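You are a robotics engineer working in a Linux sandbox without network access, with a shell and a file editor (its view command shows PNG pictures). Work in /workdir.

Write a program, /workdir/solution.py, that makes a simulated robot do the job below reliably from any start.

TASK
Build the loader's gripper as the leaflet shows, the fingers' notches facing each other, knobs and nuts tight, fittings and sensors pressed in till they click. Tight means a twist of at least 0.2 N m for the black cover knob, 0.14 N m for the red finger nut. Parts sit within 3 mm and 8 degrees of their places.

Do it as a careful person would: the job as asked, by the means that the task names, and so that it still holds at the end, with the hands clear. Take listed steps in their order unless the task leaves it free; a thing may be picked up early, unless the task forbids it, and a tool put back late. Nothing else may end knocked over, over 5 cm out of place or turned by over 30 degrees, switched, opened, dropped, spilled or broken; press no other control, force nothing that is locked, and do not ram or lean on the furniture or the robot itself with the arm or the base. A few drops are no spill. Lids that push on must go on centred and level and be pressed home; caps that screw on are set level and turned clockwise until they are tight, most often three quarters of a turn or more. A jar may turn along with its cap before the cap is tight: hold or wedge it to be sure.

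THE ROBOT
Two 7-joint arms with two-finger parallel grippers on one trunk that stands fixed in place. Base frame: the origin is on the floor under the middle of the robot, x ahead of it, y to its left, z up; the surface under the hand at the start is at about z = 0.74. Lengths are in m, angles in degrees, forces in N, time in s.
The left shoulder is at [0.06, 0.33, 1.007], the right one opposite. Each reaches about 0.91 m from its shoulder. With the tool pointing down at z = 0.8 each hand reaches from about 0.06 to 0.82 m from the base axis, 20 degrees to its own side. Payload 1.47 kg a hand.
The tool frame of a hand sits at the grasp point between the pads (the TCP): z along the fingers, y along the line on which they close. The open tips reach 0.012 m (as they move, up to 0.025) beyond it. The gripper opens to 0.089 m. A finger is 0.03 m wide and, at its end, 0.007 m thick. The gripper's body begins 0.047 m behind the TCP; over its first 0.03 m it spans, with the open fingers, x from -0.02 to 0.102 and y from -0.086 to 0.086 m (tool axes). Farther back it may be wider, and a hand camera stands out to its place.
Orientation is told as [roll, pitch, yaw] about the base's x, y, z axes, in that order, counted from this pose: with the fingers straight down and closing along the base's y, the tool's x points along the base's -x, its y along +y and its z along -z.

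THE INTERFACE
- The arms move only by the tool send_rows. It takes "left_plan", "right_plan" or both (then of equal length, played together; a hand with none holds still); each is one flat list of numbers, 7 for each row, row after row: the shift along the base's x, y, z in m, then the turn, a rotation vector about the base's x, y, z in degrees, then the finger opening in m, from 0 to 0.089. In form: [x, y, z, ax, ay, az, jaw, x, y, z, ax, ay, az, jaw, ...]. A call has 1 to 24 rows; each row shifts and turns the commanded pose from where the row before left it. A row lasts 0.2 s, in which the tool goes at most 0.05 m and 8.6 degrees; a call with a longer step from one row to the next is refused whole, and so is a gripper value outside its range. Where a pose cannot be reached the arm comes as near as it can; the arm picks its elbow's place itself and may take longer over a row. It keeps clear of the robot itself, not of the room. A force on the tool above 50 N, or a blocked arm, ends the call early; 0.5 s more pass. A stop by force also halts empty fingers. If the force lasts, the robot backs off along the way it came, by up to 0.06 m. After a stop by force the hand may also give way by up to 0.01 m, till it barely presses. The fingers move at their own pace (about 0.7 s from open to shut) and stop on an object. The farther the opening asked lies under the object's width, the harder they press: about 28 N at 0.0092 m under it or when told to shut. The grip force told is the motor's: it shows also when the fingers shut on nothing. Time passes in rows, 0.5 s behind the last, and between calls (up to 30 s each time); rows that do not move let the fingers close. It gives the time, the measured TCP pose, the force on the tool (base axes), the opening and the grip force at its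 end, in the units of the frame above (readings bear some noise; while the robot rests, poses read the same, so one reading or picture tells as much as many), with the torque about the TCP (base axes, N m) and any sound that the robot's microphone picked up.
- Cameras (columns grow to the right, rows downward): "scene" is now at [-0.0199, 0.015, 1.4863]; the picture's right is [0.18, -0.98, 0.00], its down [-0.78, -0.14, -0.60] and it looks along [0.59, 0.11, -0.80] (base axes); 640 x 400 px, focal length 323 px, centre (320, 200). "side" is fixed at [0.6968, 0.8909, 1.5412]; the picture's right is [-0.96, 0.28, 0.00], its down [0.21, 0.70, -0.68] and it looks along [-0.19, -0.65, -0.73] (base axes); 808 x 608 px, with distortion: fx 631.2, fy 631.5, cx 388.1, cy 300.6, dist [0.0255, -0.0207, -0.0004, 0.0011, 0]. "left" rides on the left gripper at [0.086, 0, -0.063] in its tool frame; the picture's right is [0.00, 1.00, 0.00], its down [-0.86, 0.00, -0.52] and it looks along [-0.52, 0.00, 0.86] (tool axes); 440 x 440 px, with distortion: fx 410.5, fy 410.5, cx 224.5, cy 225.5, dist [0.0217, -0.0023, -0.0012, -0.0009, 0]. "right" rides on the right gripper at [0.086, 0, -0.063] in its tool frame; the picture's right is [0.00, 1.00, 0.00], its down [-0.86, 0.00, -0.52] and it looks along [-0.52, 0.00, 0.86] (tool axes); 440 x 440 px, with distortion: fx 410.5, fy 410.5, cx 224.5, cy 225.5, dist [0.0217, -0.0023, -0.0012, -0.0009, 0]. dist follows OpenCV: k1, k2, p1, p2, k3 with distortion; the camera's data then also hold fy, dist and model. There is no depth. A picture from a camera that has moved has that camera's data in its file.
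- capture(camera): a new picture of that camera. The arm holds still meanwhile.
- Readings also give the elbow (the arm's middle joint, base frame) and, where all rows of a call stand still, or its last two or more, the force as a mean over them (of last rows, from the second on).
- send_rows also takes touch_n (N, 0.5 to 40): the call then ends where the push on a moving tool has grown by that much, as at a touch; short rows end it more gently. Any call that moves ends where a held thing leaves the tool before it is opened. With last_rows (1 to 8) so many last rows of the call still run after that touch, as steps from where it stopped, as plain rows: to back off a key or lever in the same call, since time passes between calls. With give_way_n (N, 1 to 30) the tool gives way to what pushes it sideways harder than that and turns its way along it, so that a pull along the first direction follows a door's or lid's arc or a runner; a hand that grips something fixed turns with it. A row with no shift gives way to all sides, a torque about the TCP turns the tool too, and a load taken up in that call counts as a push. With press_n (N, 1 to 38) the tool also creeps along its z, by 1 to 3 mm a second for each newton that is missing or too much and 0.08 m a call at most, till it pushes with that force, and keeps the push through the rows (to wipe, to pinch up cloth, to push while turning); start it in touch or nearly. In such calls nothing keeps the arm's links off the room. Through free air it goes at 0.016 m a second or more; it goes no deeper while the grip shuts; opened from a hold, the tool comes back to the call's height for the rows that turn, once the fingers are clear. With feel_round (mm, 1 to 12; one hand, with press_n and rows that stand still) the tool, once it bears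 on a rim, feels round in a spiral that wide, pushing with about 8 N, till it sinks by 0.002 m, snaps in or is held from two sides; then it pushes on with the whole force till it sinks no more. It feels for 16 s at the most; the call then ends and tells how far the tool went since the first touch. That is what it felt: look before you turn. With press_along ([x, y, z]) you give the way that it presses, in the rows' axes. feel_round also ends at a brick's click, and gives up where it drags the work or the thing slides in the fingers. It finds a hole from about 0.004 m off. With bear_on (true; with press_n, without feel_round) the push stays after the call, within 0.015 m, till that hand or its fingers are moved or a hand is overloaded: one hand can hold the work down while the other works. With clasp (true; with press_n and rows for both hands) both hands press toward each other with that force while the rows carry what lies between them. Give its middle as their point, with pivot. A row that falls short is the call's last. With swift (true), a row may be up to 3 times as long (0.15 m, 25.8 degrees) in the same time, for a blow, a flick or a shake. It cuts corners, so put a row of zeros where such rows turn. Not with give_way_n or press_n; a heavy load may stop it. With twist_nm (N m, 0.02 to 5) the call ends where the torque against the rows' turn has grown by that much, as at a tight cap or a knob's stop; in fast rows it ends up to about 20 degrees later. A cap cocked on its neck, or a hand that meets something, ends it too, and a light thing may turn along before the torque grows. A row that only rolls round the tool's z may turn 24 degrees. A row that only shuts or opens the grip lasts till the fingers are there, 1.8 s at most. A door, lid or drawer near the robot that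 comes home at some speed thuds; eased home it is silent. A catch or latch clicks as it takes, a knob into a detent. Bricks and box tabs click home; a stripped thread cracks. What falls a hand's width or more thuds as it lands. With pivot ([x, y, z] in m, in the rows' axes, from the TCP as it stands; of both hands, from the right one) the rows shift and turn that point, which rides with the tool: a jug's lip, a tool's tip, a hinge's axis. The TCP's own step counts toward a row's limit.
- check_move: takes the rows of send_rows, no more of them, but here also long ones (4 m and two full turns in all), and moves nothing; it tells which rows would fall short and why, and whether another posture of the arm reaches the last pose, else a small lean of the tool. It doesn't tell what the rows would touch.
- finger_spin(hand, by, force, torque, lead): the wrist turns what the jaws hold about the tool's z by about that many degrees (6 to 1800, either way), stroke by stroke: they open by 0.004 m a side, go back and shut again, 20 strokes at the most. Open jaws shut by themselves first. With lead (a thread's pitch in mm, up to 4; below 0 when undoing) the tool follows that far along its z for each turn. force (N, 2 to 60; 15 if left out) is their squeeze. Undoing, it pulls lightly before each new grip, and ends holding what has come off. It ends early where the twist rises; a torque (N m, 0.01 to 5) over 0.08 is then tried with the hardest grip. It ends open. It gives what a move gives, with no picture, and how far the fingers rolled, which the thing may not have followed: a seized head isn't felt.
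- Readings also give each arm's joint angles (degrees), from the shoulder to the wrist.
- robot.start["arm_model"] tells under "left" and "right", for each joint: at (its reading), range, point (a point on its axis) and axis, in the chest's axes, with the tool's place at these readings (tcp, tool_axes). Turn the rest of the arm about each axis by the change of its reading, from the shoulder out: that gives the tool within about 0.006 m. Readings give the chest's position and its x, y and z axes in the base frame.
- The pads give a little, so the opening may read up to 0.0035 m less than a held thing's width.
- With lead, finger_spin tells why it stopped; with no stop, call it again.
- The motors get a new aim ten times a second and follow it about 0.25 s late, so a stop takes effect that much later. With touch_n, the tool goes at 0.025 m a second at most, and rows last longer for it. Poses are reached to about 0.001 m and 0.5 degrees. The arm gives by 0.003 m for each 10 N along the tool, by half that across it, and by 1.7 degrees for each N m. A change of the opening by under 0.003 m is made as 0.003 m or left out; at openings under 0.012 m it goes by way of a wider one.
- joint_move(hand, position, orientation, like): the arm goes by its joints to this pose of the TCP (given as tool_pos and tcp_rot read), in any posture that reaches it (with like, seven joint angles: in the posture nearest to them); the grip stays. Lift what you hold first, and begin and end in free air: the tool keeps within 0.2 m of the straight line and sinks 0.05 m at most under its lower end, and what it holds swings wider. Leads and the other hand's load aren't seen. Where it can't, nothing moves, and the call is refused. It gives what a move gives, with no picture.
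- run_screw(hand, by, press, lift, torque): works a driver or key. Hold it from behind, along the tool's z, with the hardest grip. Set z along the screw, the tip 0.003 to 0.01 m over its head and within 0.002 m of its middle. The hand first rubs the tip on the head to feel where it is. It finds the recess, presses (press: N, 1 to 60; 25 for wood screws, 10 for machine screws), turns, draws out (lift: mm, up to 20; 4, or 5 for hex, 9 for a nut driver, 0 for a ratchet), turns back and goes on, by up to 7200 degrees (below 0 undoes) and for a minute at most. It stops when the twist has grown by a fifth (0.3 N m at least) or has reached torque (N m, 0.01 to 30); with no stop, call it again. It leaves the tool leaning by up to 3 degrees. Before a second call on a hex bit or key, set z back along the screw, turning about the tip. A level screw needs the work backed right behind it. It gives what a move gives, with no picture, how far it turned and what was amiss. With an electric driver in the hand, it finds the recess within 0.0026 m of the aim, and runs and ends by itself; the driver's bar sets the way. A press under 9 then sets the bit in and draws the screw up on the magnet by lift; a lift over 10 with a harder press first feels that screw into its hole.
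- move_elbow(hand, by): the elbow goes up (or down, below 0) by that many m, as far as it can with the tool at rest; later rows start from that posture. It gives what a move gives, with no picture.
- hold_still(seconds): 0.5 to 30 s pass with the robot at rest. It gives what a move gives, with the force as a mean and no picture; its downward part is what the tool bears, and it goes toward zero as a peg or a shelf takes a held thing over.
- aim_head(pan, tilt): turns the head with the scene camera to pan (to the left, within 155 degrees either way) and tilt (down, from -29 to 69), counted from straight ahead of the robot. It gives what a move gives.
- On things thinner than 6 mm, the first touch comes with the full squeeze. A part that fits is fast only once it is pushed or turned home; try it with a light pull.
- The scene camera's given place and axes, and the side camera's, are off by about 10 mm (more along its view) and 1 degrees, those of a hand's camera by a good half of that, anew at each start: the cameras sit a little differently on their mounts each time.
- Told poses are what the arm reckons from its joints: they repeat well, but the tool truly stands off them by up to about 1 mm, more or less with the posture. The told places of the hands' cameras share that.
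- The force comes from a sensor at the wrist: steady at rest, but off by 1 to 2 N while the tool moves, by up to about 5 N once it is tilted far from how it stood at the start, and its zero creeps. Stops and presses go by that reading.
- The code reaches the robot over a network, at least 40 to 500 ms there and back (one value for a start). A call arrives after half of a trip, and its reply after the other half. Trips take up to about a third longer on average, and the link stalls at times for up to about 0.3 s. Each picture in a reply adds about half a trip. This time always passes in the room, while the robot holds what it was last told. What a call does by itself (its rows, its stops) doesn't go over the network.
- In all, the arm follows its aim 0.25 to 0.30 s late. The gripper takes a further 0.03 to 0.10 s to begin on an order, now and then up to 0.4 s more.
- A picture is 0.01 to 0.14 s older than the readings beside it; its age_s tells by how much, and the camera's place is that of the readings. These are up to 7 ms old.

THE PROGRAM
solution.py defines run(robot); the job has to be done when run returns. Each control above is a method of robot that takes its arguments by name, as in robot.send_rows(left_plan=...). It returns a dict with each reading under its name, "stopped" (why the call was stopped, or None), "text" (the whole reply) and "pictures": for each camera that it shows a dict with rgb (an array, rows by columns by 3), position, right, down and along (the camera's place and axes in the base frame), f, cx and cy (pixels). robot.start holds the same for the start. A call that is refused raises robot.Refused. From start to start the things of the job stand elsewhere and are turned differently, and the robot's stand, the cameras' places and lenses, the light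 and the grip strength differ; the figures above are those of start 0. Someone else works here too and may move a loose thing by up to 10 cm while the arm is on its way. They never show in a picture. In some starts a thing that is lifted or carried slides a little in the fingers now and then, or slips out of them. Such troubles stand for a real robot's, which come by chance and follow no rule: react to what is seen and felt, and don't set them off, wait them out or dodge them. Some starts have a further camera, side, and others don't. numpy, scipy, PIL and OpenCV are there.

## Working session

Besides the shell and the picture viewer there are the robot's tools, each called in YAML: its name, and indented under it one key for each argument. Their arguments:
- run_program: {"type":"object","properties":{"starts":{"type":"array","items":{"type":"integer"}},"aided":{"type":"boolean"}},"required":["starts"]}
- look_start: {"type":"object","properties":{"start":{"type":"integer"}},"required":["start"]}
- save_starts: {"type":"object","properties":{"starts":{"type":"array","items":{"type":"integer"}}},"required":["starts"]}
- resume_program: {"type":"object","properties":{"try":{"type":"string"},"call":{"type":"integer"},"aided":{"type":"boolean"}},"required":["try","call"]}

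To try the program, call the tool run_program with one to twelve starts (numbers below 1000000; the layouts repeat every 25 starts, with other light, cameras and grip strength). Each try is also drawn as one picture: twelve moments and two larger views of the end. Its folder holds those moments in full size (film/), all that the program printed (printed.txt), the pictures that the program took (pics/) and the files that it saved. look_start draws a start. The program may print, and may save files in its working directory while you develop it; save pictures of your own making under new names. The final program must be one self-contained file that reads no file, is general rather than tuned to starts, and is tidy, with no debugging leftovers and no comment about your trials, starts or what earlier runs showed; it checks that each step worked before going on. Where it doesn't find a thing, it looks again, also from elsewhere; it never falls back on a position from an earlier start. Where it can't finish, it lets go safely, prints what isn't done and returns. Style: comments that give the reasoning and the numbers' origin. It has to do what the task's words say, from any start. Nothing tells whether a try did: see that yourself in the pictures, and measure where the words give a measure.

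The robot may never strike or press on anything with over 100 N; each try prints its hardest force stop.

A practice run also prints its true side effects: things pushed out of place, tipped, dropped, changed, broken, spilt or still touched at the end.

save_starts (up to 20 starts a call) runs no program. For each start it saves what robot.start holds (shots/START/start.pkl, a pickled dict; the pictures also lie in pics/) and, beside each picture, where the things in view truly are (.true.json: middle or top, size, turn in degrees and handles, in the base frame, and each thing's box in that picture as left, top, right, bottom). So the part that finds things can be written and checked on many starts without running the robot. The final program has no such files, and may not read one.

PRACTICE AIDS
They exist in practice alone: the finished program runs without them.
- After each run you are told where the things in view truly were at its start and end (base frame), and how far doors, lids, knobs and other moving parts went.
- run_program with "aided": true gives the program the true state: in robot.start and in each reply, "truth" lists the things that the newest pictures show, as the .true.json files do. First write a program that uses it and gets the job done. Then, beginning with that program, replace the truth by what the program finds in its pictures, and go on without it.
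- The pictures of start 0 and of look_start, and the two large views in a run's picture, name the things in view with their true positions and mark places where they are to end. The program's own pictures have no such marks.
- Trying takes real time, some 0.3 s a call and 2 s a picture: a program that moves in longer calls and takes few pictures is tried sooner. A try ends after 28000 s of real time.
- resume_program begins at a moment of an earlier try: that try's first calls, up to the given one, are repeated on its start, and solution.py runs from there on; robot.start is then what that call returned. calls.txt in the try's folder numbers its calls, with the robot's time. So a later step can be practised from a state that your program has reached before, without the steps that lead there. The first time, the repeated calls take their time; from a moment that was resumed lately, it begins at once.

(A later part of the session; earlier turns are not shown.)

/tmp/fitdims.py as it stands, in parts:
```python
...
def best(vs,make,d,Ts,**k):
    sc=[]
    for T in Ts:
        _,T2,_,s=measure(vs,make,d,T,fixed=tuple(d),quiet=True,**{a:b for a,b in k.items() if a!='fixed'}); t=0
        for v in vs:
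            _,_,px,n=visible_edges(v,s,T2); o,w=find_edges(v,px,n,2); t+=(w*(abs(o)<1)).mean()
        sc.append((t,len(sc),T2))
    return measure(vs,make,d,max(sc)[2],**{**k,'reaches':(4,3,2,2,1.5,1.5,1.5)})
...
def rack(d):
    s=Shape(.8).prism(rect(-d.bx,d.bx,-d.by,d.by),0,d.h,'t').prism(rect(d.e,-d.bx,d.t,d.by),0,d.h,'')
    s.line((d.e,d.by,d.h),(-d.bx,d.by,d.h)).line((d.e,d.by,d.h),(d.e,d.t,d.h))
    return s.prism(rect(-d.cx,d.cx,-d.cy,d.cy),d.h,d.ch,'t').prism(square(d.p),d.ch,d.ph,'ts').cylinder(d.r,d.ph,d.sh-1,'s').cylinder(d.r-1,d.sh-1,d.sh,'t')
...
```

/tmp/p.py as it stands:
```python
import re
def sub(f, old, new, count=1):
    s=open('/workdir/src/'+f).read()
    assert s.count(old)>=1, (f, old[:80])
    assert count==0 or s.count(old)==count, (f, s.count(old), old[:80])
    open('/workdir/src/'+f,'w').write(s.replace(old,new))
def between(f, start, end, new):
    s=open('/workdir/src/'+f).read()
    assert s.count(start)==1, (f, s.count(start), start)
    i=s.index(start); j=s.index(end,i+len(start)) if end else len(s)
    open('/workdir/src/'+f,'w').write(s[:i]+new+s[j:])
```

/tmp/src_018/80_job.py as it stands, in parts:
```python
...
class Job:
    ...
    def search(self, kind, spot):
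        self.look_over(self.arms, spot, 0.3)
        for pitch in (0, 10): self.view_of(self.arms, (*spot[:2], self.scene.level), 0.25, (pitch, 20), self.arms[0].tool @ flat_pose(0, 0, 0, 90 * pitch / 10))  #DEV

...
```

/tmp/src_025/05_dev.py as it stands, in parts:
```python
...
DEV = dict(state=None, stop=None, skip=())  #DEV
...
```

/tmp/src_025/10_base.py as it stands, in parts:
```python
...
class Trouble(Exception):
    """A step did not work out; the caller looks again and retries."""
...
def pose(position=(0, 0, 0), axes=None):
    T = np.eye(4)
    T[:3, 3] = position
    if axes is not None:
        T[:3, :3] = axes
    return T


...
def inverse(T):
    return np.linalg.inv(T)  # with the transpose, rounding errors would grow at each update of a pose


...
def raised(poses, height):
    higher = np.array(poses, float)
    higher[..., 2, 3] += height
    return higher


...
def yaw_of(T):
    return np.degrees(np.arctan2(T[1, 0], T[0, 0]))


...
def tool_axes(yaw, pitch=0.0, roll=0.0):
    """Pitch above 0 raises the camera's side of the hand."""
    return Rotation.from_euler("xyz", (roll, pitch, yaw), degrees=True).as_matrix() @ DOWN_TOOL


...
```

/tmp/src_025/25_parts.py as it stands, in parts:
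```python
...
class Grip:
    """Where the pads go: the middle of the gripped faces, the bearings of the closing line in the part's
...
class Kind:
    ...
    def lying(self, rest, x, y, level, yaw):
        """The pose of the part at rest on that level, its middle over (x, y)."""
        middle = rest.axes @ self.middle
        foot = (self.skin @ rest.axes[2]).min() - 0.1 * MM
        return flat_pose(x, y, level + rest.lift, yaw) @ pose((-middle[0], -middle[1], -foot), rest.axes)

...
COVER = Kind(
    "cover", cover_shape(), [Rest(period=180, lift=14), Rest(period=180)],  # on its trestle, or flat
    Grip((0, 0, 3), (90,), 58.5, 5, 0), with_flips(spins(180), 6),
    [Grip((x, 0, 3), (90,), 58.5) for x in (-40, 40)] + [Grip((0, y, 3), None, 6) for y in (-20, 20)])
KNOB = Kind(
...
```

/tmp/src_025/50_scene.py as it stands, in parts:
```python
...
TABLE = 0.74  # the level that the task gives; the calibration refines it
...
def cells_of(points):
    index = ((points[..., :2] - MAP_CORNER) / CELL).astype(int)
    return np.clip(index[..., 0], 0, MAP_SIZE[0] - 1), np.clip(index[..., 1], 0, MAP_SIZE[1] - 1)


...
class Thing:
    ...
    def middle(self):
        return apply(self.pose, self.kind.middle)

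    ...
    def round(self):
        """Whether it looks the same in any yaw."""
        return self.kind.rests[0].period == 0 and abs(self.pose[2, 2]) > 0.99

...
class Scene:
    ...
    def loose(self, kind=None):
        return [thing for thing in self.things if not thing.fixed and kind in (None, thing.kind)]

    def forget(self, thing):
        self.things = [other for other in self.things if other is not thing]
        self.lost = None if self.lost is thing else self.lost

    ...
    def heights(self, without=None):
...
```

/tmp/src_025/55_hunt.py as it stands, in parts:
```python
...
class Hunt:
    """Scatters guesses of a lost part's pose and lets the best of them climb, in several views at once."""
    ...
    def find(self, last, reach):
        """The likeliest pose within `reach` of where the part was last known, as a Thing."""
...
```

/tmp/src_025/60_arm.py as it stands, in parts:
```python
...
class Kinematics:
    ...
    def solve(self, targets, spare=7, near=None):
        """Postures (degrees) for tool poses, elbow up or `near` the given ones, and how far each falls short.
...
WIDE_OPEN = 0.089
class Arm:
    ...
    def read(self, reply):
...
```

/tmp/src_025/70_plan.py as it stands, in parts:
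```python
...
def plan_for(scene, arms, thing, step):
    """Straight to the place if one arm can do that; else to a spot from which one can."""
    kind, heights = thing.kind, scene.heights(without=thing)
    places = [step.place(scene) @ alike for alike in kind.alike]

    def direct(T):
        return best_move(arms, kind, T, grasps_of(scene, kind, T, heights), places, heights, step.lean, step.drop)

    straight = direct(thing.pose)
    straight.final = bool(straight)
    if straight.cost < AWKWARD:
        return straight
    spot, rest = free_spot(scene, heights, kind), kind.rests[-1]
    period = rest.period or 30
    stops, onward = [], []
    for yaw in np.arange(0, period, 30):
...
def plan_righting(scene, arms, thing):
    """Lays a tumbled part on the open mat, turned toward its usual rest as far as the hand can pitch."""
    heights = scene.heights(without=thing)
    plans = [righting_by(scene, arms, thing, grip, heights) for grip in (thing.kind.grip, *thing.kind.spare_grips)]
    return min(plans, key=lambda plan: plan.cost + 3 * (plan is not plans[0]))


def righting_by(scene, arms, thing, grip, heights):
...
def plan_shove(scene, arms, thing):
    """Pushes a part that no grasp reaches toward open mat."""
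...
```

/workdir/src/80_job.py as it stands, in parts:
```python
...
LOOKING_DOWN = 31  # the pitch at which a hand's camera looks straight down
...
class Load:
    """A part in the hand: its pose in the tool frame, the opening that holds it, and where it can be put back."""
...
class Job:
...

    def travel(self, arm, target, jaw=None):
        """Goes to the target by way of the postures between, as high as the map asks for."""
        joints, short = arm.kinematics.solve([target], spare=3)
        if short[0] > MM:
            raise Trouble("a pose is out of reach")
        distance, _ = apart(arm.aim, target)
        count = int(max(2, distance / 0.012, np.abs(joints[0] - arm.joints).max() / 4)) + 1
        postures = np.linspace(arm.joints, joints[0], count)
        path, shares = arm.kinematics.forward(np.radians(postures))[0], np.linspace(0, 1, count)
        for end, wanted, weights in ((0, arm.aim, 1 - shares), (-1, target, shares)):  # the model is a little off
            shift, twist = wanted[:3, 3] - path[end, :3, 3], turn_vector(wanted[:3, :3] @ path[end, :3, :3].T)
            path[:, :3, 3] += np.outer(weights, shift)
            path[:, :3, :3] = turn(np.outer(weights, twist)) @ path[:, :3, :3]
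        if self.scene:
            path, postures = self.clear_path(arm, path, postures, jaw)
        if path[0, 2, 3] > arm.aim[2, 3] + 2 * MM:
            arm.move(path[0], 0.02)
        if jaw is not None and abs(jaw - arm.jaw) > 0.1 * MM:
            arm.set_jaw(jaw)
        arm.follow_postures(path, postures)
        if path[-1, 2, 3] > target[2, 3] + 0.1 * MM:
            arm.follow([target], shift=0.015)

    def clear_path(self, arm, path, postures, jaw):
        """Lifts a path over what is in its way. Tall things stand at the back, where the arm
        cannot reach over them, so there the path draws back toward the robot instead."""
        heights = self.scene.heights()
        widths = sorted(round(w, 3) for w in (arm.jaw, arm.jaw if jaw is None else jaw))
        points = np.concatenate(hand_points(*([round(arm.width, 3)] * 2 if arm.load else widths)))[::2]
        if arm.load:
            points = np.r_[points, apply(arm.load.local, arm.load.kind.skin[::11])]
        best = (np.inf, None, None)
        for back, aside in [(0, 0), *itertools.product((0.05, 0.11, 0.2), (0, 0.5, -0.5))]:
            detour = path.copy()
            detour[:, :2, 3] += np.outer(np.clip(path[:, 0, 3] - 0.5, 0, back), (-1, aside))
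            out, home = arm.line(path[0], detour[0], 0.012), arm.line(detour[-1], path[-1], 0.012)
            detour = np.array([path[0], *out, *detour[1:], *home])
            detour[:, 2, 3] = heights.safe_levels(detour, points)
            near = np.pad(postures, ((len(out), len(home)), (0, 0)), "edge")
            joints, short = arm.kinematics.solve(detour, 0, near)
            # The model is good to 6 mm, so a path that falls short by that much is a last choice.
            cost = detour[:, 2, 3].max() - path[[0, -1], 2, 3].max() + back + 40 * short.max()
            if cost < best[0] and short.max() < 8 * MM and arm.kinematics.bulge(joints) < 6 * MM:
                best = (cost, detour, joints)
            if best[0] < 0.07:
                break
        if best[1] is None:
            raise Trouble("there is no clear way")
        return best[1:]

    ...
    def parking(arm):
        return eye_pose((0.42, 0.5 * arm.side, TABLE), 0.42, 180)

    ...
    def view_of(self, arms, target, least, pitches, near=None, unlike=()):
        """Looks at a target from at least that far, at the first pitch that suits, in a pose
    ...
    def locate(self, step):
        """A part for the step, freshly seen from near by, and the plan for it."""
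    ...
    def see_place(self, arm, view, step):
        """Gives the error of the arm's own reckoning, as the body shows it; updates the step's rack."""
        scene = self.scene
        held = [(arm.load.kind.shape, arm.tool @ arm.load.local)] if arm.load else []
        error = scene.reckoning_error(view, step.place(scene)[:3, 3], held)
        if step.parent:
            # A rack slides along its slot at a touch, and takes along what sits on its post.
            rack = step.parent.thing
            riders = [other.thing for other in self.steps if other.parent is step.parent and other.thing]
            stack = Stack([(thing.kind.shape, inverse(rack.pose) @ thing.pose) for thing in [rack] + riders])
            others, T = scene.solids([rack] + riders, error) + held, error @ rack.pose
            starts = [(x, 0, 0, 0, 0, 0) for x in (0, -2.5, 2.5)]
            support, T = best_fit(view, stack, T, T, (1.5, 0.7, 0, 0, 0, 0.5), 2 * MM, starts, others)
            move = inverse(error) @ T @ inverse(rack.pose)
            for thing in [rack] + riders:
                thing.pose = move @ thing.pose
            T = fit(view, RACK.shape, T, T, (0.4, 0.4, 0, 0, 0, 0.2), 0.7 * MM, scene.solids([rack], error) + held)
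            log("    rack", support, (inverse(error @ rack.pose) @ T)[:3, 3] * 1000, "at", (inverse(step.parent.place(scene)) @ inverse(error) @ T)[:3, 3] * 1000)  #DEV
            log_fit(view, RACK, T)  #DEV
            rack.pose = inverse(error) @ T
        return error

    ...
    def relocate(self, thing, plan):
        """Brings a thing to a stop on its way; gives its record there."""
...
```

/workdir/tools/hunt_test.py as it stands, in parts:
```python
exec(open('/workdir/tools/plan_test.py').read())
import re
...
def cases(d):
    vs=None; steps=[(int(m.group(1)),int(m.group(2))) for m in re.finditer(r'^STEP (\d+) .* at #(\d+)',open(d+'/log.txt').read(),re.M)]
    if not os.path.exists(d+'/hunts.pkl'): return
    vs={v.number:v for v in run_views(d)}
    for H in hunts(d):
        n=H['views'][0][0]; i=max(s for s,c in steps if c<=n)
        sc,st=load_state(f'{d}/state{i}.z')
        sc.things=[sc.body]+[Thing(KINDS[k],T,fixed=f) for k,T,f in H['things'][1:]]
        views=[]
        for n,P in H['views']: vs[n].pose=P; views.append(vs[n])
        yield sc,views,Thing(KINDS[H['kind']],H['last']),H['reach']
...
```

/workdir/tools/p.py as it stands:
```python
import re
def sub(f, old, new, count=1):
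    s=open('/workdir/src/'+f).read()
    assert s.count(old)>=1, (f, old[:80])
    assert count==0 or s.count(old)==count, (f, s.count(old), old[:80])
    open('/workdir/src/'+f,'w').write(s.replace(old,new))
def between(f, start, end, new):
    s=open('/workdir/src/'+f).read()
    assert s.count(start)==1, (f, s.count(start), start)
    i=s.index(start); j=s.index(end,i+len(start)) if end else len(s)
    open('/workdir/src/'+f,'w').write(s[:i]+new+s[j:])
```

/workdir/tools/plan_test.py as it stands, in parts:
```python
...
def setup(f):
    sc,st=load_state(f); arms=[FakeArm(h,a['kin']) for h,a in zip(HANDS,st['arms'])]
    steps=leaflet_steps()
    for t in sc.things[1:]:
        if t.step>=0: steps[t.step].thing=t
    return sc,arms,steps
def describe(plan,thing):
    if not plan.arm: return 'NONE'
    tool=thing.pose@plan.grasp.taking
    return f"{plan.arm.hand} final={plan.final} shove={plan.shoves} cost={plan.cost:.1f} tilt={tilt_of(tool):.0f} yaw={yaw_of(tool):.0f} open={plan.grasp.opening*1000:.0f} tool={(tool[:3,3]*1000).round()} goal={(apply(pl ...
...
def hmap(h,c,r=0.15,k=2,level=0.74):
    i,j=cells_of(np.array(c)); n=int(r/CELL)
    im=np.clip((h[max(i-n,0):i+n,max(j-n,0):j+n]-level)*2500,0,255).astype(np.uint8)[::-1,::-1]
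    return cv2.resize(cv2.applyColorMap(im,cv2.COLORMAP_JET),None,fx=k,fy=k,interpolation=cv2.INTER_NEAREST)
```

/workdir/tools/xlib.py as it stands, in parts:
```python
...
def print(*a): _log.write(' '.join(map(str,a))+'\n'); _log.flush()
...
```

```bash
cd /workdir && grep STEP runs/025_start106/log.txt | tail -4; cat > tools/way_test.py <<'EOF'
exec(open('/workdir/tools/plan_test.py').read())
def log(*a): pass
class Sim(FakeArm):
    load=None; jaw=width=WIDE_OPEN
    def put(s,T): s.aim=s.tool=T; s.joints=s.kinematics.solve([T],3)[0][0]
    def move(s,T,*a,**k): s.joints=s.kinematics.solve([T],0,[s.joints])[0][0]; s.aim=s.tool=T
    def rise(s,h): s.move(raised(s.aim,h))
    def set_jaw(s,j): s.jaw=s.width=j
    def follow_postures(s,path,post): s.aim=s.tool=path[-1]; s.joints=post[-1]; s.legs+=1
    def follow(s,path,**k): s.move(path[-1])
    def look(s): return None
seed=int(sys.argv[1]); rng=np.random.default_rng(seed); N=int(sys.argv[2]); bad=0; tot=0; via=0
for it in range(N):
    d=rng.choice(sorted(glob.glob('runs/025_start*'))); i=rng.choice([12,13,14,15,10,6])
    sc,arms0,steps=setup(f'{d}/state{i}.z'); step=steps[i]
    job=Job.__new__(Job); job.scene=sc; job.steps=steps; job.arms=[]
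    for a in arms0:
        s=Sim(a.hand,vars(a.kinematics)); s.side=1 if a.hand=='left' else -1; s.legs=0; s.put(Job.parking(s)); job.arms.append(s)
    job.make_way=lambda arm:None
    for th in sc.loose(step.kind): sc.things.remove(th)
    room=sc.heights().room(sc.level)
    while True:
        xy=np.array([rng.uniform(.3,.52),rng.uniform(-.45,.45)])
        if room[cells_of(xy)]>.05: break
    th=Thing(step.kind,step.kind.lying(step.kind.rests[-1],*xy,sc.level,rng.uniform(0,360))); sc.things.append(th)
    plan=plan_for(sc,job.arms,th,step)
    if not plan: continue
    tool=th.pose@plan.grasp.taking; arm=plan.arm; stage='view'
    try:
        job.view_of([arm],(*th.middle[:2],sc.level),0.2+step.kind.radius,(LOOKING_DOWN,42),tool); stage='pick'; j0=arm.joints.round(); arm.legs=0
        job.travel(arm,raised(tool,.03),plan.grasp.opening); via+=arm.legs>1; arm.move(tool); stage='carry'; j0=arm.joints.round(); arm.legs=0
        arm.set_jaw(plan.grasp.width); arm.load=Load(step.kind,inverse(plan.grasp.local),arm.width,None); sc.forget(th)
        job.travel(arm,raised(plan.goal@plan.grasp.local,step.top+.014 if plan.final else .018)); via+=arm.legs>1
    except Trouble as e:
        bad+=1; print(it,d[-3:],step.name,xy,stage,e,j0,describe(plan,th)[:70],flush=True)
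    tot+=1
print('bad',bad,'via',via,'of',tot)
EOF
(timeout 550 python3 tools/way_test.py 1 150 > /tmp/a.txt 2>&1 & timeout 550 python3 tools/way_test.py 2 150 > /tmp/b.txt 2>&1; wait); cat /tmp/a.txt /tmp/b.txt | cut -c1-220
```

```text
STEP 12 left fitting at #616 call 615 real 980
STEP 13 right fitting at #658 call 657 real 1036
STEP 14 left sensor at #784 call 783 real 1262
STEP 15 right sensor at #822 call 821 real 1324
Traceback (most recent call last):
  File "/workdir/tools/way_test.py", line 30, in <module>
    job.view_of([arm],(*th.middle[:2],sc.level),0.2+step.kind.radius,(LOOKING_DOWN,42),tool); stage='pick'; j0=arm.joints.round(); arm.legs=0
    ~~~~~~~~~~~^^^^^^^^^^^^^^^^^^^^^^^^^^^^^^^^^^^^^^^^^^^^^^^^^^^^^^^^^^^^^^^^^^^^^^^^^^^^^
  File "/workdir/src/80_job.py", line 198, in view_of
    self.travel(arm, options[option], WIDE_OPEN)
    ~~~~~~~~~~~^^^^^^^^^^^^^^^^^^^^^^^^^^^^^^^^^
  File "/workdir/src/80_job.py", line 56, in travel
    path, postures = self.clear_path(arm, path, postures, jaw)
                     ~~~~~~~~~~~~~~~^^^^^^^^^^^^^^^^^^^^^^^^^^
  File "/workdir/src/80_job.py", line 77, in clear_path
    out, home = arm.line(path[0], detour[0], 0.012), arm.line(detour[-1], path[-1], 0.012)
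                ^^^^^^^^
AttributeError: 'Sim' object has no attribute 'line'
Traceback (most recent call last):
  File "/workdir/tools/way_test.py", line 30, in <module>
    job.view_of([arm],(*th.middle[:2],sc.level),0.2+step.kind.radius,(LOOKING_DOWN,42),tool); stage='pick'; j0=arm.joints.round(); arm.legs=0
    ~~~~~~~~~~~^^^^^^^^^^^^^^^^^^^^^^^^^^^^^^^^^^^^^^^^^^^^^^^^^^^^^^^^^^^^^^^^^^^^^^^^^^^^^
  File "/workdir/src/80_job.py", line 198, in view_of
    self.travel(arm, options[option], WIDE_OPEN)
    ~~~~~~~~~~~^^^^^^^^^^^^^^^^^^^^^^^^^^^^^^^^^
  File "/workdir/src/80_job.py", line 56, in travel
    path, postures = self.clear_path(arm, path, postures, jaw)
                     ~~~~~~~~~~~~~~~^^^^^^^^^^^^^^^^^^^^^^^^^^
  File "/workdir/src/80_job.py", line 77, in clear_path
    out, home = arm.line(path[0], detour[0], 0.012), arm.line(detour[-1], path[-1], 0.012)
                ^^^^^^^^
AttributeError: 'Sim' object has no attribute 'line'
```

```bash
cd /workdir && sed -i 's/    load=None; jaw=width=WIDE_OPEN/    load=None; jaw=width=WIDE_OPEN; line=Arm.line/' tools/way_test.py; export OMP_NUM_THREADS=1 OPENBLAS_NUM_THREADS=1; (timeout 550 python3 tools/way_test.py 1 150 > /tmp/a.txt 2>&1 & timeout 550 python3 tools/way_test.py 2 150 > /tmp/b.txt 2>&1; wait); cat /tmp/a.txt /tmp/b.txt | cut -c1-200 | sed -E 's/ +/ /g'
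```

```text
7 105 right sensor [ 0.502 -0.414] pick there is no clear way [ 12. -13. -20. 162. 34. -0. -42.] right final=True shove=False cost=7.2 tilt=60 yaw=10 open=29 tool=[ 48
146 100 right fitting [0.432 0.027] pick there is no clear way [ 21. -5. 11. 154. -53. 1. 56.] left final=True shove=False cost=9.5 tilt=60 yaw=-20 open=31 tool=[413
bad 2 via 0 of 150
72 109 left sensor [0.445 0.04 ] pick there is no clear way [ 41. -5. -4. 150. 60. 13. -79.] left final=True shove=False cost=8.0 tilt=60 yaw=-68 open=29 tool=[438
bad 1 via 0 of 150
```

```bash
cd /workdir && cat > /tmp/e.py <<'EOF'
exec(open('/workdir/tools/p.py').read())
between('80_job.py', '''    def travel(self, arm, target, jaw=None):''', '''        joints, short = arm.kinematics.solve([target], spare=3)''', '''    def travel(self, arm, target, jaw=None):
        """Goes to the target; where no direct way is clear, by way of a plain posture in front of the shoulder."""
        if not self.go_direct(arm, target, jaw):
            plain = pose((0.45, 0.2 * arm.side, TABLE + 0.2), tool_axes(180))
            log("  VIA")  #DEV
            if not (self.go_direct(arm, plain, None) and self.go_direct(arm, target, jaw)):
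                raise Trouble("there is no clear way")

    def go_direct(self, arm, target, jaw):
        """Goes by way of the postures between, as high as the map asks for; False if there is no such way."""
''')
sub('80_job.py', '''            path, postures = self.clear_path(arm, path, postures, jaw)
''', '''            path, postures = self.clear_path(arm, path, postures, jaw)
        if path is None:
            return False
''')
sub('80_job.py', '''            arm.follow([target], shift=0.015)

''', '''            arm.follow([target], shift=0.015)
        return True

''')
sub('80_job.py', '''        if best[1] is None:
            raise Trouble("there is no clear way")
''', '')
EOF
python3 /tmp/e.py; export OMP_NUM_THREADS=1 OPENBLAS_NUM_THREADS=1; sed -i 's/rng.choice(\[12,13,14,15,10,6\])/rng.choice([12,13,14,15,10,6] if seed<3 else [12,13,14,15])/' tools/way_test.py; (timeout 570 python3 tools/way_test.py 1 150 > /tmp/a.txt 2>&1 & timeout 570 python3 tools/way_test.py 2 150 > /tmp/b.txt 2>&1; wait); cat /tmp/a.txt /tmp/b.txt | cut -c1-200 | sed -E 's/ +/ /g'
```

```text
bad 0 via 3 of 150
bad 0 via 1 of 150
```

```bash
cd /workdir && python3 - <<'EOF'
import glob,re,numpy as np
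for d in sorted(glob.glob('/workdir/runs/02[15]_start*')):
    L=open(d+'/log.txt').read().splitlines()
    for i,l in enumerate(L):
        if l.startswith('SLIP'):
            j=max(k for k in range(i) if L[k].startswith('    pregrasp'))
            rows=[x for x in L[j:i] if re.match(r'    #\d+ t=',x)]
            pos=[np.array([float(v) for v in re.findall(r'\[([^\]]*)\]',x)[1 if 'joints' in x else 0].split()]) for x in rows]
            hunts=[x for x in L[i:] if x.startswith(('  HUNT','STEP'))]; k=next((n for n,x in enumerate(hunts) if x.startswith('STEP')),len(hunts))
            h=[re.search(r'merit (\S+) (\[[^\]]*\]).*tipped (\S+)',x).groups() for x in hunts[:k]]
            print(d[-7:],l.split()[1],'calls',len(rows)-3,'from',pos[2].round(),'last ok',pos[-2].round(),'noticed',pos[-1].round(),'| n hunts',k,[(a[:4],np.array(b.strip('[]').split(),float).round().tolist(),round(float(c))) for a,b,c in h[:2]])
EOF
```

```text
start78 rack calls 1 from [494. 237. 789.] last ok [494. 237. 789.] noticed [495. 237. 852.] | n hunts 2 [('0.84', [468.0, 229.0, 768.0], 0), ('0.83', [467.0, 228.0, 768.0], 0)]
start90 fitting calls 3 from [711.  16. 771.] last ok [666.  30. 861.] noticed [ 380.  500. 1062.] | n hunts 2 [('0.77', [725.0, -19.0, 747.0], 1), ('0.76', [725.0, -19.0, 749.0], 0)]
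start98 rack calls 1 from [434. 536. 789.] last ok [434. 536. 789.] noticed [434. 536. 850.] | n hunts 2 [('0.85', [472.0, 533.0, 766.0], 0), ('0.83', [471.0, 533.0, 767.0], 0)]
tart100 knob calls 27 from [413. 458. 769.] last ok [619. 250. 840.] noticed [616. 253. 846.] | n hunts 2 [('0.83', [622.0, 248.0, 809.0], 2), ('0.77', [622.0, 248.0, 810.0], 2)]
tart104 fitting calls 2 from [439.  18. 768.] last ok [439.  18. 798.] noticed [439.  18. 798.] | n hunts 2 [('0.70', [421.0, 12.0, 748.0], 1), ('0.72', [420.0, 13.0, 748.0], 1)]
tart104 fitting calls 4 from [431. -11. 768.] last ok [534.  38. 808.] noticed [ 380.  500. 1062.] | n hunts 2 [('0.79', [564.0, 20.0, 748.0], 1), ('0.77', [563.0, 20.0, 748.0], 0)]
tart108 knob calls 2 from [427. 264. 770.] last ok [427. 264. 800.] noticed [493. 211. 803.] | n hunts 2 [('0.71', [481.0, 249.0, 747.0], 1), ('0.65', [481.0, 249.0, 749.0], 2)]
start82 cover calls 2 from [704. 248. 774.] last ok [704. 247. 802.] noticed [700. 175. 802.] | n hunts 3 [('0.83', [707.0, 170.0, 757.0], 6), ('0.86', [707.0, 170.0, 757.0], 7)]
start82 nut calls 8 from [ 755. -130.  772.] last ok [503.  -1. 804.] noticed [ 379.  501. 1062.] | n hunts 3 [('0.74', [512.0, 46.0, 752.0], 86), ('0.63', [513.0, 46.0, 751.0], 86)]
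start98 sensor calls 3 from [ 563. -136.  768.] last ok [546. -52. 812.] noticed [547.   4. 813.] | n hunts 5 [('0.74', [574.0, -5.0, 750.0], 11), ('0.68', [574.0, -5.0, 750.0], 10)]
start98 sensor calls 2 from [574.  -5. 772.] last ok [574.  -5. 802.] noticed [ 380.  500. 1061.] | n hunts 3 [('0.72', [572.0, -6.0, 749.0], 10), ('0.69', [572.0, -6.0, 750.0], 11)]
start99 cover calls 5 from [690. 374. 773.] last ok [672. 186. 823.] noticed [672. 184. 824.] | n hunts 5 [('0.85', [685.0, 186.0, 752.0], 6), ('0.85', [684.0, 186.0, 752.0], 6)]
start99 nut calls 2 from [428. -47. 770.] last ok [427. -47. 800.] noticed [428. -47. 800.] | n hunts 2 [('0.82', [427.0, -45.0, 749.0], 1), ('0.62', [427.0, -46.0, 749.0], 1)]
```

```bash
cd /workdir && cat /tmp/t4.py; cat exp/drop.py; grep -E "^STEP|HUNT|relocate|TROUBLE|DROP" runs/020_start71/log.txt | sed -E 's/ +/ /g' | cut -c1-170 | tail -32
```

```text
exec(open('/workdir/tools/hunt_test.py').read().replace("if __name__=='__main__'","if 0"))
for d in sys.argv[1:]:
    _,arms,steps=setup(d+'/state0.z')
    for sc,views,last,reach in cases(d):
        if reach>0.1: continue
        f=Hunt(sc,last.kind,views).find(last,reach); k=f.kind
        if f.merit<0.52: print(d[-7:],views[0].number,k.name,'low',round(f.merit,2)); continue
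        if k.tipped_by(f.pose[2,:3])<7 and f.middle[2]<apply(k.settled(f.pose,sc.level),k.middle)[2]+.0025: continue
        sc.things.append(f); sc.lost=f; t0=time.time()
        p=plan_righting(sc,arms,f) or plan_shove(sc,arms,f)
        print(d[-7:],views[0].number,k.name,round(f.merit,2),((f.middle-sc.body.pose[:3,3])*1000).round(),'tip',round(k.tipped_by(f.pose[2,:3])),'w',p.grasp.width if p else None,re.sub(r'final=\S+ | tool=.*\] ',' ',describe(p,f)),round(time.time()-t0,1),flush=True)

# ---- dev only: drops parts on purpose, to practise the rescue
_DROP = dict(rng=None, done=set(), p=0.45)
_follow, _mount = Arm.follow_postures, Job.mount
def _mount2(self, step):
    _DROP['step'] = step.name
    if _DROP['rng'] is None: _DROP['rng'] = np.random.default_rng(int(self.robot.start['pictures']['scene']['rgb'].sum()))
    return _mount(self, step)
def _follow2(self, path, postures):
    rng = _DROP['rng']
    if self.load and _DROP['step'] not in _DROP['done']:
        _DROP['done'].add(_DROP['step'])
        if rng.random() < _DROP['p']:
            k = int(rng.integers(1, len(path)))
            _follow(self, path[:k + 1], postures[:k + 1])
            load, self.load, jaw = self.load, None, self.jaw
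            log("INJECT", load.kind.name, k, len(path), apply(self.tool @ load.local, load.kind.middle) * 1000)
            self.set_jaw(self.width + 0.005)
            self.load = load
            self.set_jaw(jaw)
            return _follow(self, path[k:], postures[k:])
    return _follow(self, path, postures)
Arm.follow_postures, Job.mount = _follow2, _mount2
 HUNT cover 0.14 merit 2.496 [689.1886 237.1559 756.0966] from [685.9856 237.0699 802.5019] tipped 9.657 [191, 194, 200] [0.9011 0.8409 0.8202]
 HUNT cover 0.025 merit 2.42 [689.1037 236.8242 755.676 ] from [689.1886 237.1559 756.0966] tipped 10.4 [204, 207, 212] [0.8175 0.8179 0.8796]
 relocate left shove 0.04603 0 0 [0.6891 0.2368 0.7557] [0.6993 0.1981 0.7557] 10.4
 HUNT cover 0.025 merit 2.363 [685.5372 224.8323 755.8198] from [700.3954 196.8798 755.676 ] tipped 7.325 [232, 234, 236] [0.8261 0.8407 0.795 ]
 relocate left shove 0.05106 1.479e-06 1.479e-06 [0.6855 0.2248 0.7558] [0.6957 0.1861 0.7558] 7.325
 HUNT cover 0.025 merit 2.273 [685.2164 224.9946 755.855 ] from [695.109 185.6875 755.8198] tipped 8.339 [249, 251, 253] [0.7351 0.7651 0.8351]
 relocate left shove 0.05124 2.259e-06 2.259e-06 [0.6852 0.225 0.7559] [0.6954 0.1863 0.7559] 8.339
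 HUNT cover 0.025 merit 2.284 [685.3403 224.8568 755.2764] from [694.9515 185.8705 755.855 ] tipped 7.796 [267, 269, 271] [0.8158 0.834 0.821 ]
 relocate left shove 0.0512 2.7e-06 2.7e-06 [0.6853 0.2249 0.7553] [0.6955 0.1862 0.7553] 7.796
 HUNT cover 0.025 merit 2.309 [684.9348 224.3236 754.8691] from [694.9918 186.092 755.2764] tipped 7.971 [286, 288, 290] [0.7855 0.827 0.7849]
 relocate left shove 0.01934 2.259e-06 2.259e-06 [0.6849 0.2243 0.7549] [0.6843 0.0943 0.7549] 7.971
 HUNT cover 0.025 merit 1.981 [681.3917 97.7629 755.4838] from [685.4847 94.0248 754.8691] tipped 8.257 [313, 317, 324] [0.8412 0.7595 0.809 ]
 relocate left shove 1.09 2.832e-06 2.832e-06 [0.6814 0.0978 0.7555] [0.6992 0.0301 0.7555] 8.257
 HUNT cover 0.025 merit 2.296 [685.6789 46.8394 754.3904] from [699.4028 30.833 755.4838] tipped 3.932 [352, 354, 356] [0.8173 0.8628 0.8386]
 relocate right shove 0.234 2.091e-06 2.091e-06 [0.6857 0.0468 0.7544] [0.6962 0.0854 0.7544] 3.932
TROUBLE the cover could not be laid the right way up 
 HUNT cover 0.025 merit 2.025 [685.8796 46.7355 754.7137] from [695.7604 85.5729 754.3904] tipped 5.674 [376, 379, 385] [0.8812 0.6907 0.8126]
 relocate left shove 1.127 2.259e-06 2.259e-06 [0.6859 0.0467 0.7547] [0.7061 0.0813 0.7547] 5.674
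 HUNT cover 0.025 merit 2.14 [685.8385 46.7203 754.5711] from [706.1112 81.3387 754.7137] tipped 3.575 [413, 417, 424] [0.8409 0.8224 0.8275]
 relocate right shove 0.2348 1.207e-06 1.207e-06 [0.6858 0.0467 0.7546] [0.6964 0.0853 0.7546] 3.575
 HUNT cover 0.025 merit 2.053 [685.8955 46.9399 754.8957] from [696.0796 84.9709 754.5711] tipped 1.667 [439, 443, 450] [0.9277 0.8126 0.8295]
TROUBLE no way was found to free the cover 
 HUNT cover 0.025 merit 2.123 [685.8621 46.7412 754.4025] from [685.8955 46.9399 754.8957] tipped 2.173 [458, 460, 462] [0.8938 0.912 0.8934]
TROUBLE no way was found to free the cover 
 HUNT cover 0.025 merit 2.125 [685.9056 46.7395 754.3954] from [685.8621 46.7412 754.4025] tipped 2.169 [466, 468, 470] [0.8882 0.9036 0.8942]
TROUBLE no way was found to free the cover 
 HUNT cover 0.025 merit 2.212 [685.8892 46.7653 754.431 ] from [685.9056 46.7395 754.3954] tipped 2.172 [474, 476, 478] [0.8941 0.9075 0.8896]
TROUBLE no way was found to free the cover 
 HUNT cover 0.025 merit 2.229 [685.8756 46.6694 754.8771] from [685.8892 46.7653 754.431 ] tipped 2.744 [482, 484, 486] [0.8755 0.8415 0.7477]
TROUBLE no way was found to free the cover 
 HUNT cover 0.025 merit 2.251 [685.7591 46.4415 754.964 ] from [685.8756 46.6694 754.8771] tipped 2.471 [490, 492, 494] [0.8792 0.8491 0.7835]
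TROUBLE no way was found to free the cover 
```

```bash
cd /workdir && cat > /tmp/t5.py <<'EOF'
exec(open('/workdir/tools/hunt_test.py').read().replace("if __name__=='__main__'","if 0"))
d='runs/020_start71'; _,arms,steps=setup(d+'/state0.z'); ims=[]
for sc,views,last,reach in cases(d):
    if views[0].number not in (204,313,458): continue
    f=Hunt(sc,last.kind,views).find(last,reach); sc.things.append(f); sc.lost=f
    p=plan_righting(sc,arms,f) or plan_shove(sc,arms,f)
    print(views[0].number,f.merit,((f.middle-sc.body.pose[:3,3])*1000).round(),yaw_of(f.pose),describe(p,f))
    ims.append(hmap(sc.heights().exact,sc.body.pose[:3,3]+(0.04,0,0),0.3,1)[100:300])
    pickle.dump((f.pose,[(t.kind.name,t.pose,t.fixed) for t in sc.things if t is not f],sc.relief),open(f'/tmp/cov{views[0].number}.pkl','wb'))
    v=views[0]
im=np.vstack(ims); pic=cv2.resize(v.rgb[:,:,::-1],(600,600))
cv2.imwrite('v/a.png',np.hstack([im,pic]))
EOF
python3 /tmp/t5.py 2>&1 | tail -5
```

```text
204 0.8744264068449359 [ 70. 137.  16.] 97.99778613091546 left final=False shove=False cost=4.7 tilt=13 yaw=-83 open=70 tool=[684. 250. 776.] goal=[380. 210. 745.] tipped=1 endtilt=10
313 0.8656971305658853 [62. -2. 15.] -91.65619383999771 left final=False shove=True cost=1.4 tilt=0 yaw=15 open=0 tool=[668. 223. 782.] goal=[697.  40. 755.] tipped=5 endtilt=0
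458 0.8836571823182484 [ 66. -53.  14.] -96.51929278109888 NONE
```

View /workdir/v/a.png

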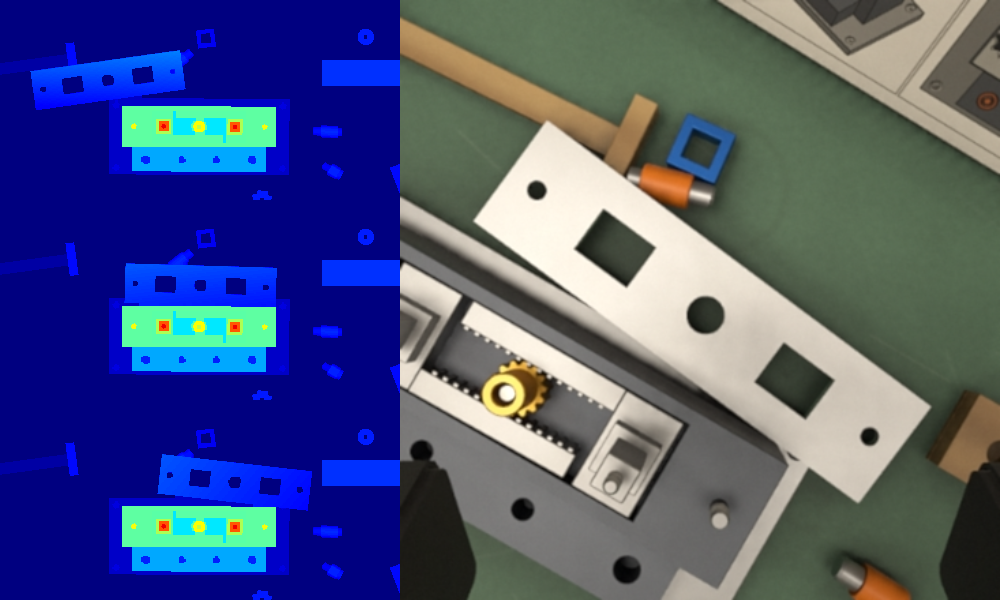

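```bash
cd /workdir && cat > /tmp/e.py <<'EOF'
exec(open('/workdir/tools/p.py').read())
sub('25_parts.py', 'for x in (-40, 40)] + [', 'for x in (-40, 40, -75, 75)] + [')
sub('70_plan.py', '''    heights = scene.heights(without=thing)
    plans = [righting_by(scene, arms, thing, grip, heights) for grip in (thing.kind.grip, *thing.kind.spare_grips)]
    return min(plans, key=lambda plan: plan.cost + 3 * (plan is not plans[0]))
''', '''    kind, heights = thing.kind, scene.heights(without=thing)
    plans = [righting_by(scene, arms, thing, grip, heights) for grip in (kind.grip, *kind.spare_grips)]
    for plan, grip in zip(plans[1:], kind.spare_grips):  # held far from its middle, a part tends to swing
        plan.cost += 2 + np.linalg.norm(grip.middle - kind.middle) / 0.015
    return min(plans, key=lambda plan: plan.cost)
''')
sub('80_job.py', '''            move = inverse(error) @ T @ inverse(rack.pose)
            for thing''', '''            if support < 0.4:  # hidden; where it was last seen is the better guess
                return error
            move = inverse(error) @ T @ inverse(rack.pose)
            for thing''')
EOF
python3 /tmp/e.py; python3 /tmp/t5.py 2>&1 | tail -3; cat > exp/offgrip.py <<'EOF'
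_mount = Job.mount
def _mount2(self, step):
    if step.kind is COVER and not DEV.get('did'):
        DEV['did'] = True
        thing, _ = self.locate(step); thing = self.scene.lost = thing; thing.tumbled = True
        plan = righting_by(self.scene, self.arms, thing, Grip((75, 0, 3), (90,), 58.5), self.scene.heights(without=thing))
        log("OFFGRIP", bool(plan))
        self.scene.lost = self.relocate(thing, plan)
    return _mount(self, step)
Job.mount = _mount2
EOF
grep "STEP 3" runs/025_start103/log.txt; python3 tools/build.py --state runs/025_start103/state3.z --stop 4 exp/offgrip.py
```

```text
204 0.8744264068449359 [ 70. 137.  16.] 97.99778613091546 left final=False shove=False cost=4.7 tilt=13 yaw=-83 open=70 tool=[684. 250. 776.] goal=[380. 210. 745.] tipped=1 endtilt=10
313 0.8656971305658853 [62. -2. 15.] -91.65619383999771 left final=False shove=True cost=1.4 tilt=0 yaw=15 open=0 tool=[668. 223. 782.] goal=[697.  40. 755.] tipped=5 endtilt=0
458 0.8836571823182484 [ 66. -53.  14.] -96.51929278109888 right final=False shove=False cost=11.6 tilt=1 yaw=83 open=70 tool=[676. -38. 774.] goal=[380. 210. 746.] tipped=2 endtilt=0
STEP 3 cover at #141 call 140 real 300
2553 lines
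```

resume_program:
  try: "025_start103"
  call: 140

```text
start 103: the program ran to its end; ended at 349 s after 82 calls; force stops 0; side effects: none; picture: runs/026_start103/film.png
truly, at the start (base frame, m): brass pinion middle [0.492, -0.02, 0.754], turned 11.0 degrees; slotted cover middle [0.74, 0.264, 0.757], turned -94.0 degrees; rack slide middle [0.401, -0.031, 0.767], turned -10.0 degrees; blue riser block middle [0.757, 0.029, 0.746], turned -42.0 degrees; notched finger middle [0.528, -0.458, 0.747], turned 134.0 degrees; rack slide middle [0.457, 0.239, 0.767], turned -6.0 degrees; blue riser block middle [0.413, -0.2, 0.746], turned 6.0 degrees; notched finger middle [0.622, -0.44, 0.747], turned 143.0 degrees; black cover knob middle [0.834, 0.248, 0.748], turned -24.0 degrees; red finger nut middle [0.414, -0.328, 0.748], turned -130.0 degrees; brass air fitting middle [0.906, -0.322, 0.748], turned -132.0 degrees; orange jaw sensor middle [0.868, -0.437, 0.748], turned 12.0 degrees; black cover knob middle [0.544, 0.17, 0.748], turned 17.0 degrees; red finger nut middle [0.424, -0.135, 0.748], turned 16.0 degrees; brass air fitting middle [0.664, -0.248, 0.748], turned -125.0 degrees; orange jaw sensor middle [0.572, -0.309, 0.748], turned -95.0 degrees
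truly, at the end (base frame, m): brass pinion middle [0.67, -0.05, 0.79], turned 11.0 degrees; slotted cover middle [0.671, -0.049, 0.791], turned -90.0 degrees; rack slide middle [0.67, -0.066, 0.803], turned -90.0 degrees; blue riser block middle [0.757, 0.029, 0.746], turned -42.0 degrees; notched finger middle [0.528, -0.458, 0.747], turned 134.0 degrees; rack slide middle [0.671, -0.034, 0.803], turned 90.0 degrees; blue riser block middle [0.413, -0.2, 0.746], turned 6.0 degrees; notched finger middle [0.622, -0.44, 0.747], turned 143.0 degrees; black cover knob middle [0.834, 0.248, 0.748], turned -24.0 degrees; red finger nut middle [0.414, -0.328, 0.748], turned -130.0 degrees; brass air fitting middle [0.906, -0.322, 0.748], turned -132.0 degrees; orange jaw sensor middle [0.868, -0.437, 0.748], turned 12.0 degrees; black cover knob middle [0.544, 0.17, 0.748], turned 17.0 degrees; red finger nut middle [0.424, -0.135, 0.748], turned 16.0 degrees; brass air fitting middle [0.664, -0.248, 0.748], turned -125.0 degrees; orange jaw sensor middle [0.572, -0.309, 0.748], turned -95.0 degrees
Not done: left knob, right knob, left riser, right riser, left notched finger, right notched finger, left nut, right nut, left fitting, right fitting, left sensor, right sensor.
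```

```bash
cd /workdir && grep -E "^STEP|HUNT|relocate|TROUBLE|OFFGRIP|sits" runs/026_start103/log.txt | sed -E 's/ +/ /g' | cut -c1-170; awk '/OFFGRIP/{on=1} /HUNT/{exit} on' runs/026_start103/log.txt | grep "t=" | sed -E 's/ +/ /g; s/joints \[[^]]*\]/J/; s/e \[[^]]*\]//' | cut -c1-130 | tail -14
```

```text
STEP 3 cover at #1 call 140 real 124
OFFGRIP True
 relocate left 0.9764 0 10 [0.7404 0.2643 0.7571] [0.4 0.05 0.7625] 10
 HUNT cover 0.025 merit 0.85 [401.3227 49.4289 743.5257] from [399.6287 49.7129 754.913 ] tipped 0.07026 [39, 41, 43] [0.9273 0.881 0.7897]
 sits cover 0.891 [-0.2708 0.7541 0.1701] [ 0.0107 -0.152 -0.009 ]
STEP 4 left knob at #74 call 213 real 224
 #27 t=264.5 l 1 [453.5 4.6 783.7] [0.3, 9.9, 139.9]  F [-0.1 -0.5 0.1] Mz -0.02 w 0.0657 [ 37 20 2 129 -1 22 0]
 #28 t=265.8 l 3 [453.6 4.6 823.6] [0.3, 9.9, 139.9]  F [ 0.3 -0.5 0. ] Mz -0.02 w 0.0657 [ 37 14 3 128 -1 28 0]
 #29 t=267.1 l 1 [454. 4.8 824.1] [0.3, 9.9, 139.9]  F [ 0.2 -0.3 0. ] Mz -0.02 w 0.0888 [ 37 14 3 128 -1 28 0]
 #30 t=268.6 l J [518.5 251.6 823. ] [-0.1, 16.7, 158.1]  F [ 0.1 -0.7 -0.1] Mz -0.01 w 0.0888 [ 14 6 -4 143 14 15 -25]
 #31 t=270.0 l J [500.7 335.1 823.1] [0.4, 19.9, 164.8]  F [ 0.5 -0.6 -0.3] Mz -0.01 w 0.0888 [ 6 2 -5 149 29 11 -41]
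 #32 t=271.2 l J [467.2 407.3 912.9] [0.5, 23.4, 170.6]  F [ 0.1 -0.8 -0.4] Mz 0 w 0.0888 [ -5 -19 -8 153 16 25 -36]
 #33 t=272.6 l J [ 408.6 477.4 1018.9] [0.5, 28.7, 177.3]  F [ 0.2 -0.4 -0.2] Mz 0 w 0.0888 [-22 -38 -7 151 16 44 -40]
 #34 t=273.6 l J [ 379. 500.5 1061.9] [0.0, 31.1, -179.9]  F [-0.1 -0.6 -0.2] Mz 0 w 0.0888 [-28 -44 -8 148 15 50 -41]
 #35 t=275.7 r J [ 432. -435.4 967.6] [1.3, 28.9, -173.5]  F [ 0.2 -0.2 0.4] Mz 0.01 w 0.0884 [-12 -34 -8 158 13 30 -35]
 #36 t=276.8 r J [ 447.8 -406. 930.4] [1.5, 28.4, -170.9]  F [ 0.2 -0.5 0.3] Mz 0.03 w 0.0888 [ -5 -28 -9 160 14 21 -34]
 #37 t=278.5 r J [434.9 -68.4 930.4] [2.0, 29.9, -143.2]  F [-0.1 -0.7 0.2] Mz 0.02 w 0.0888 [ 34 -15 1 152 -3 13 2]
 #38 t=280.3 r J [371.2 20.4 930.4] [0.1, 31.2, -134.9]  F [ 0.1 -0.5 0.2] Mz 0.02 w 0.0884 [ 45 -12 3 150 -6 11 9]
 #40 t=282.6 r J [438.9 88.5 925.3] [0.0, 0.1, -135.1]  F [-0.3 -0.3 0.1] Mz 0.01 w 0.0884 [45 20 3 98 -1 62 4]
 #42 t=287.2 r J [344.4 50. 926.3] [0.0, -0.1, 0.1]  F [ 0. -0.2 -0.1] Mz 0 w 0.0888 [ 44 3 9 120 -1 57 -126]
```

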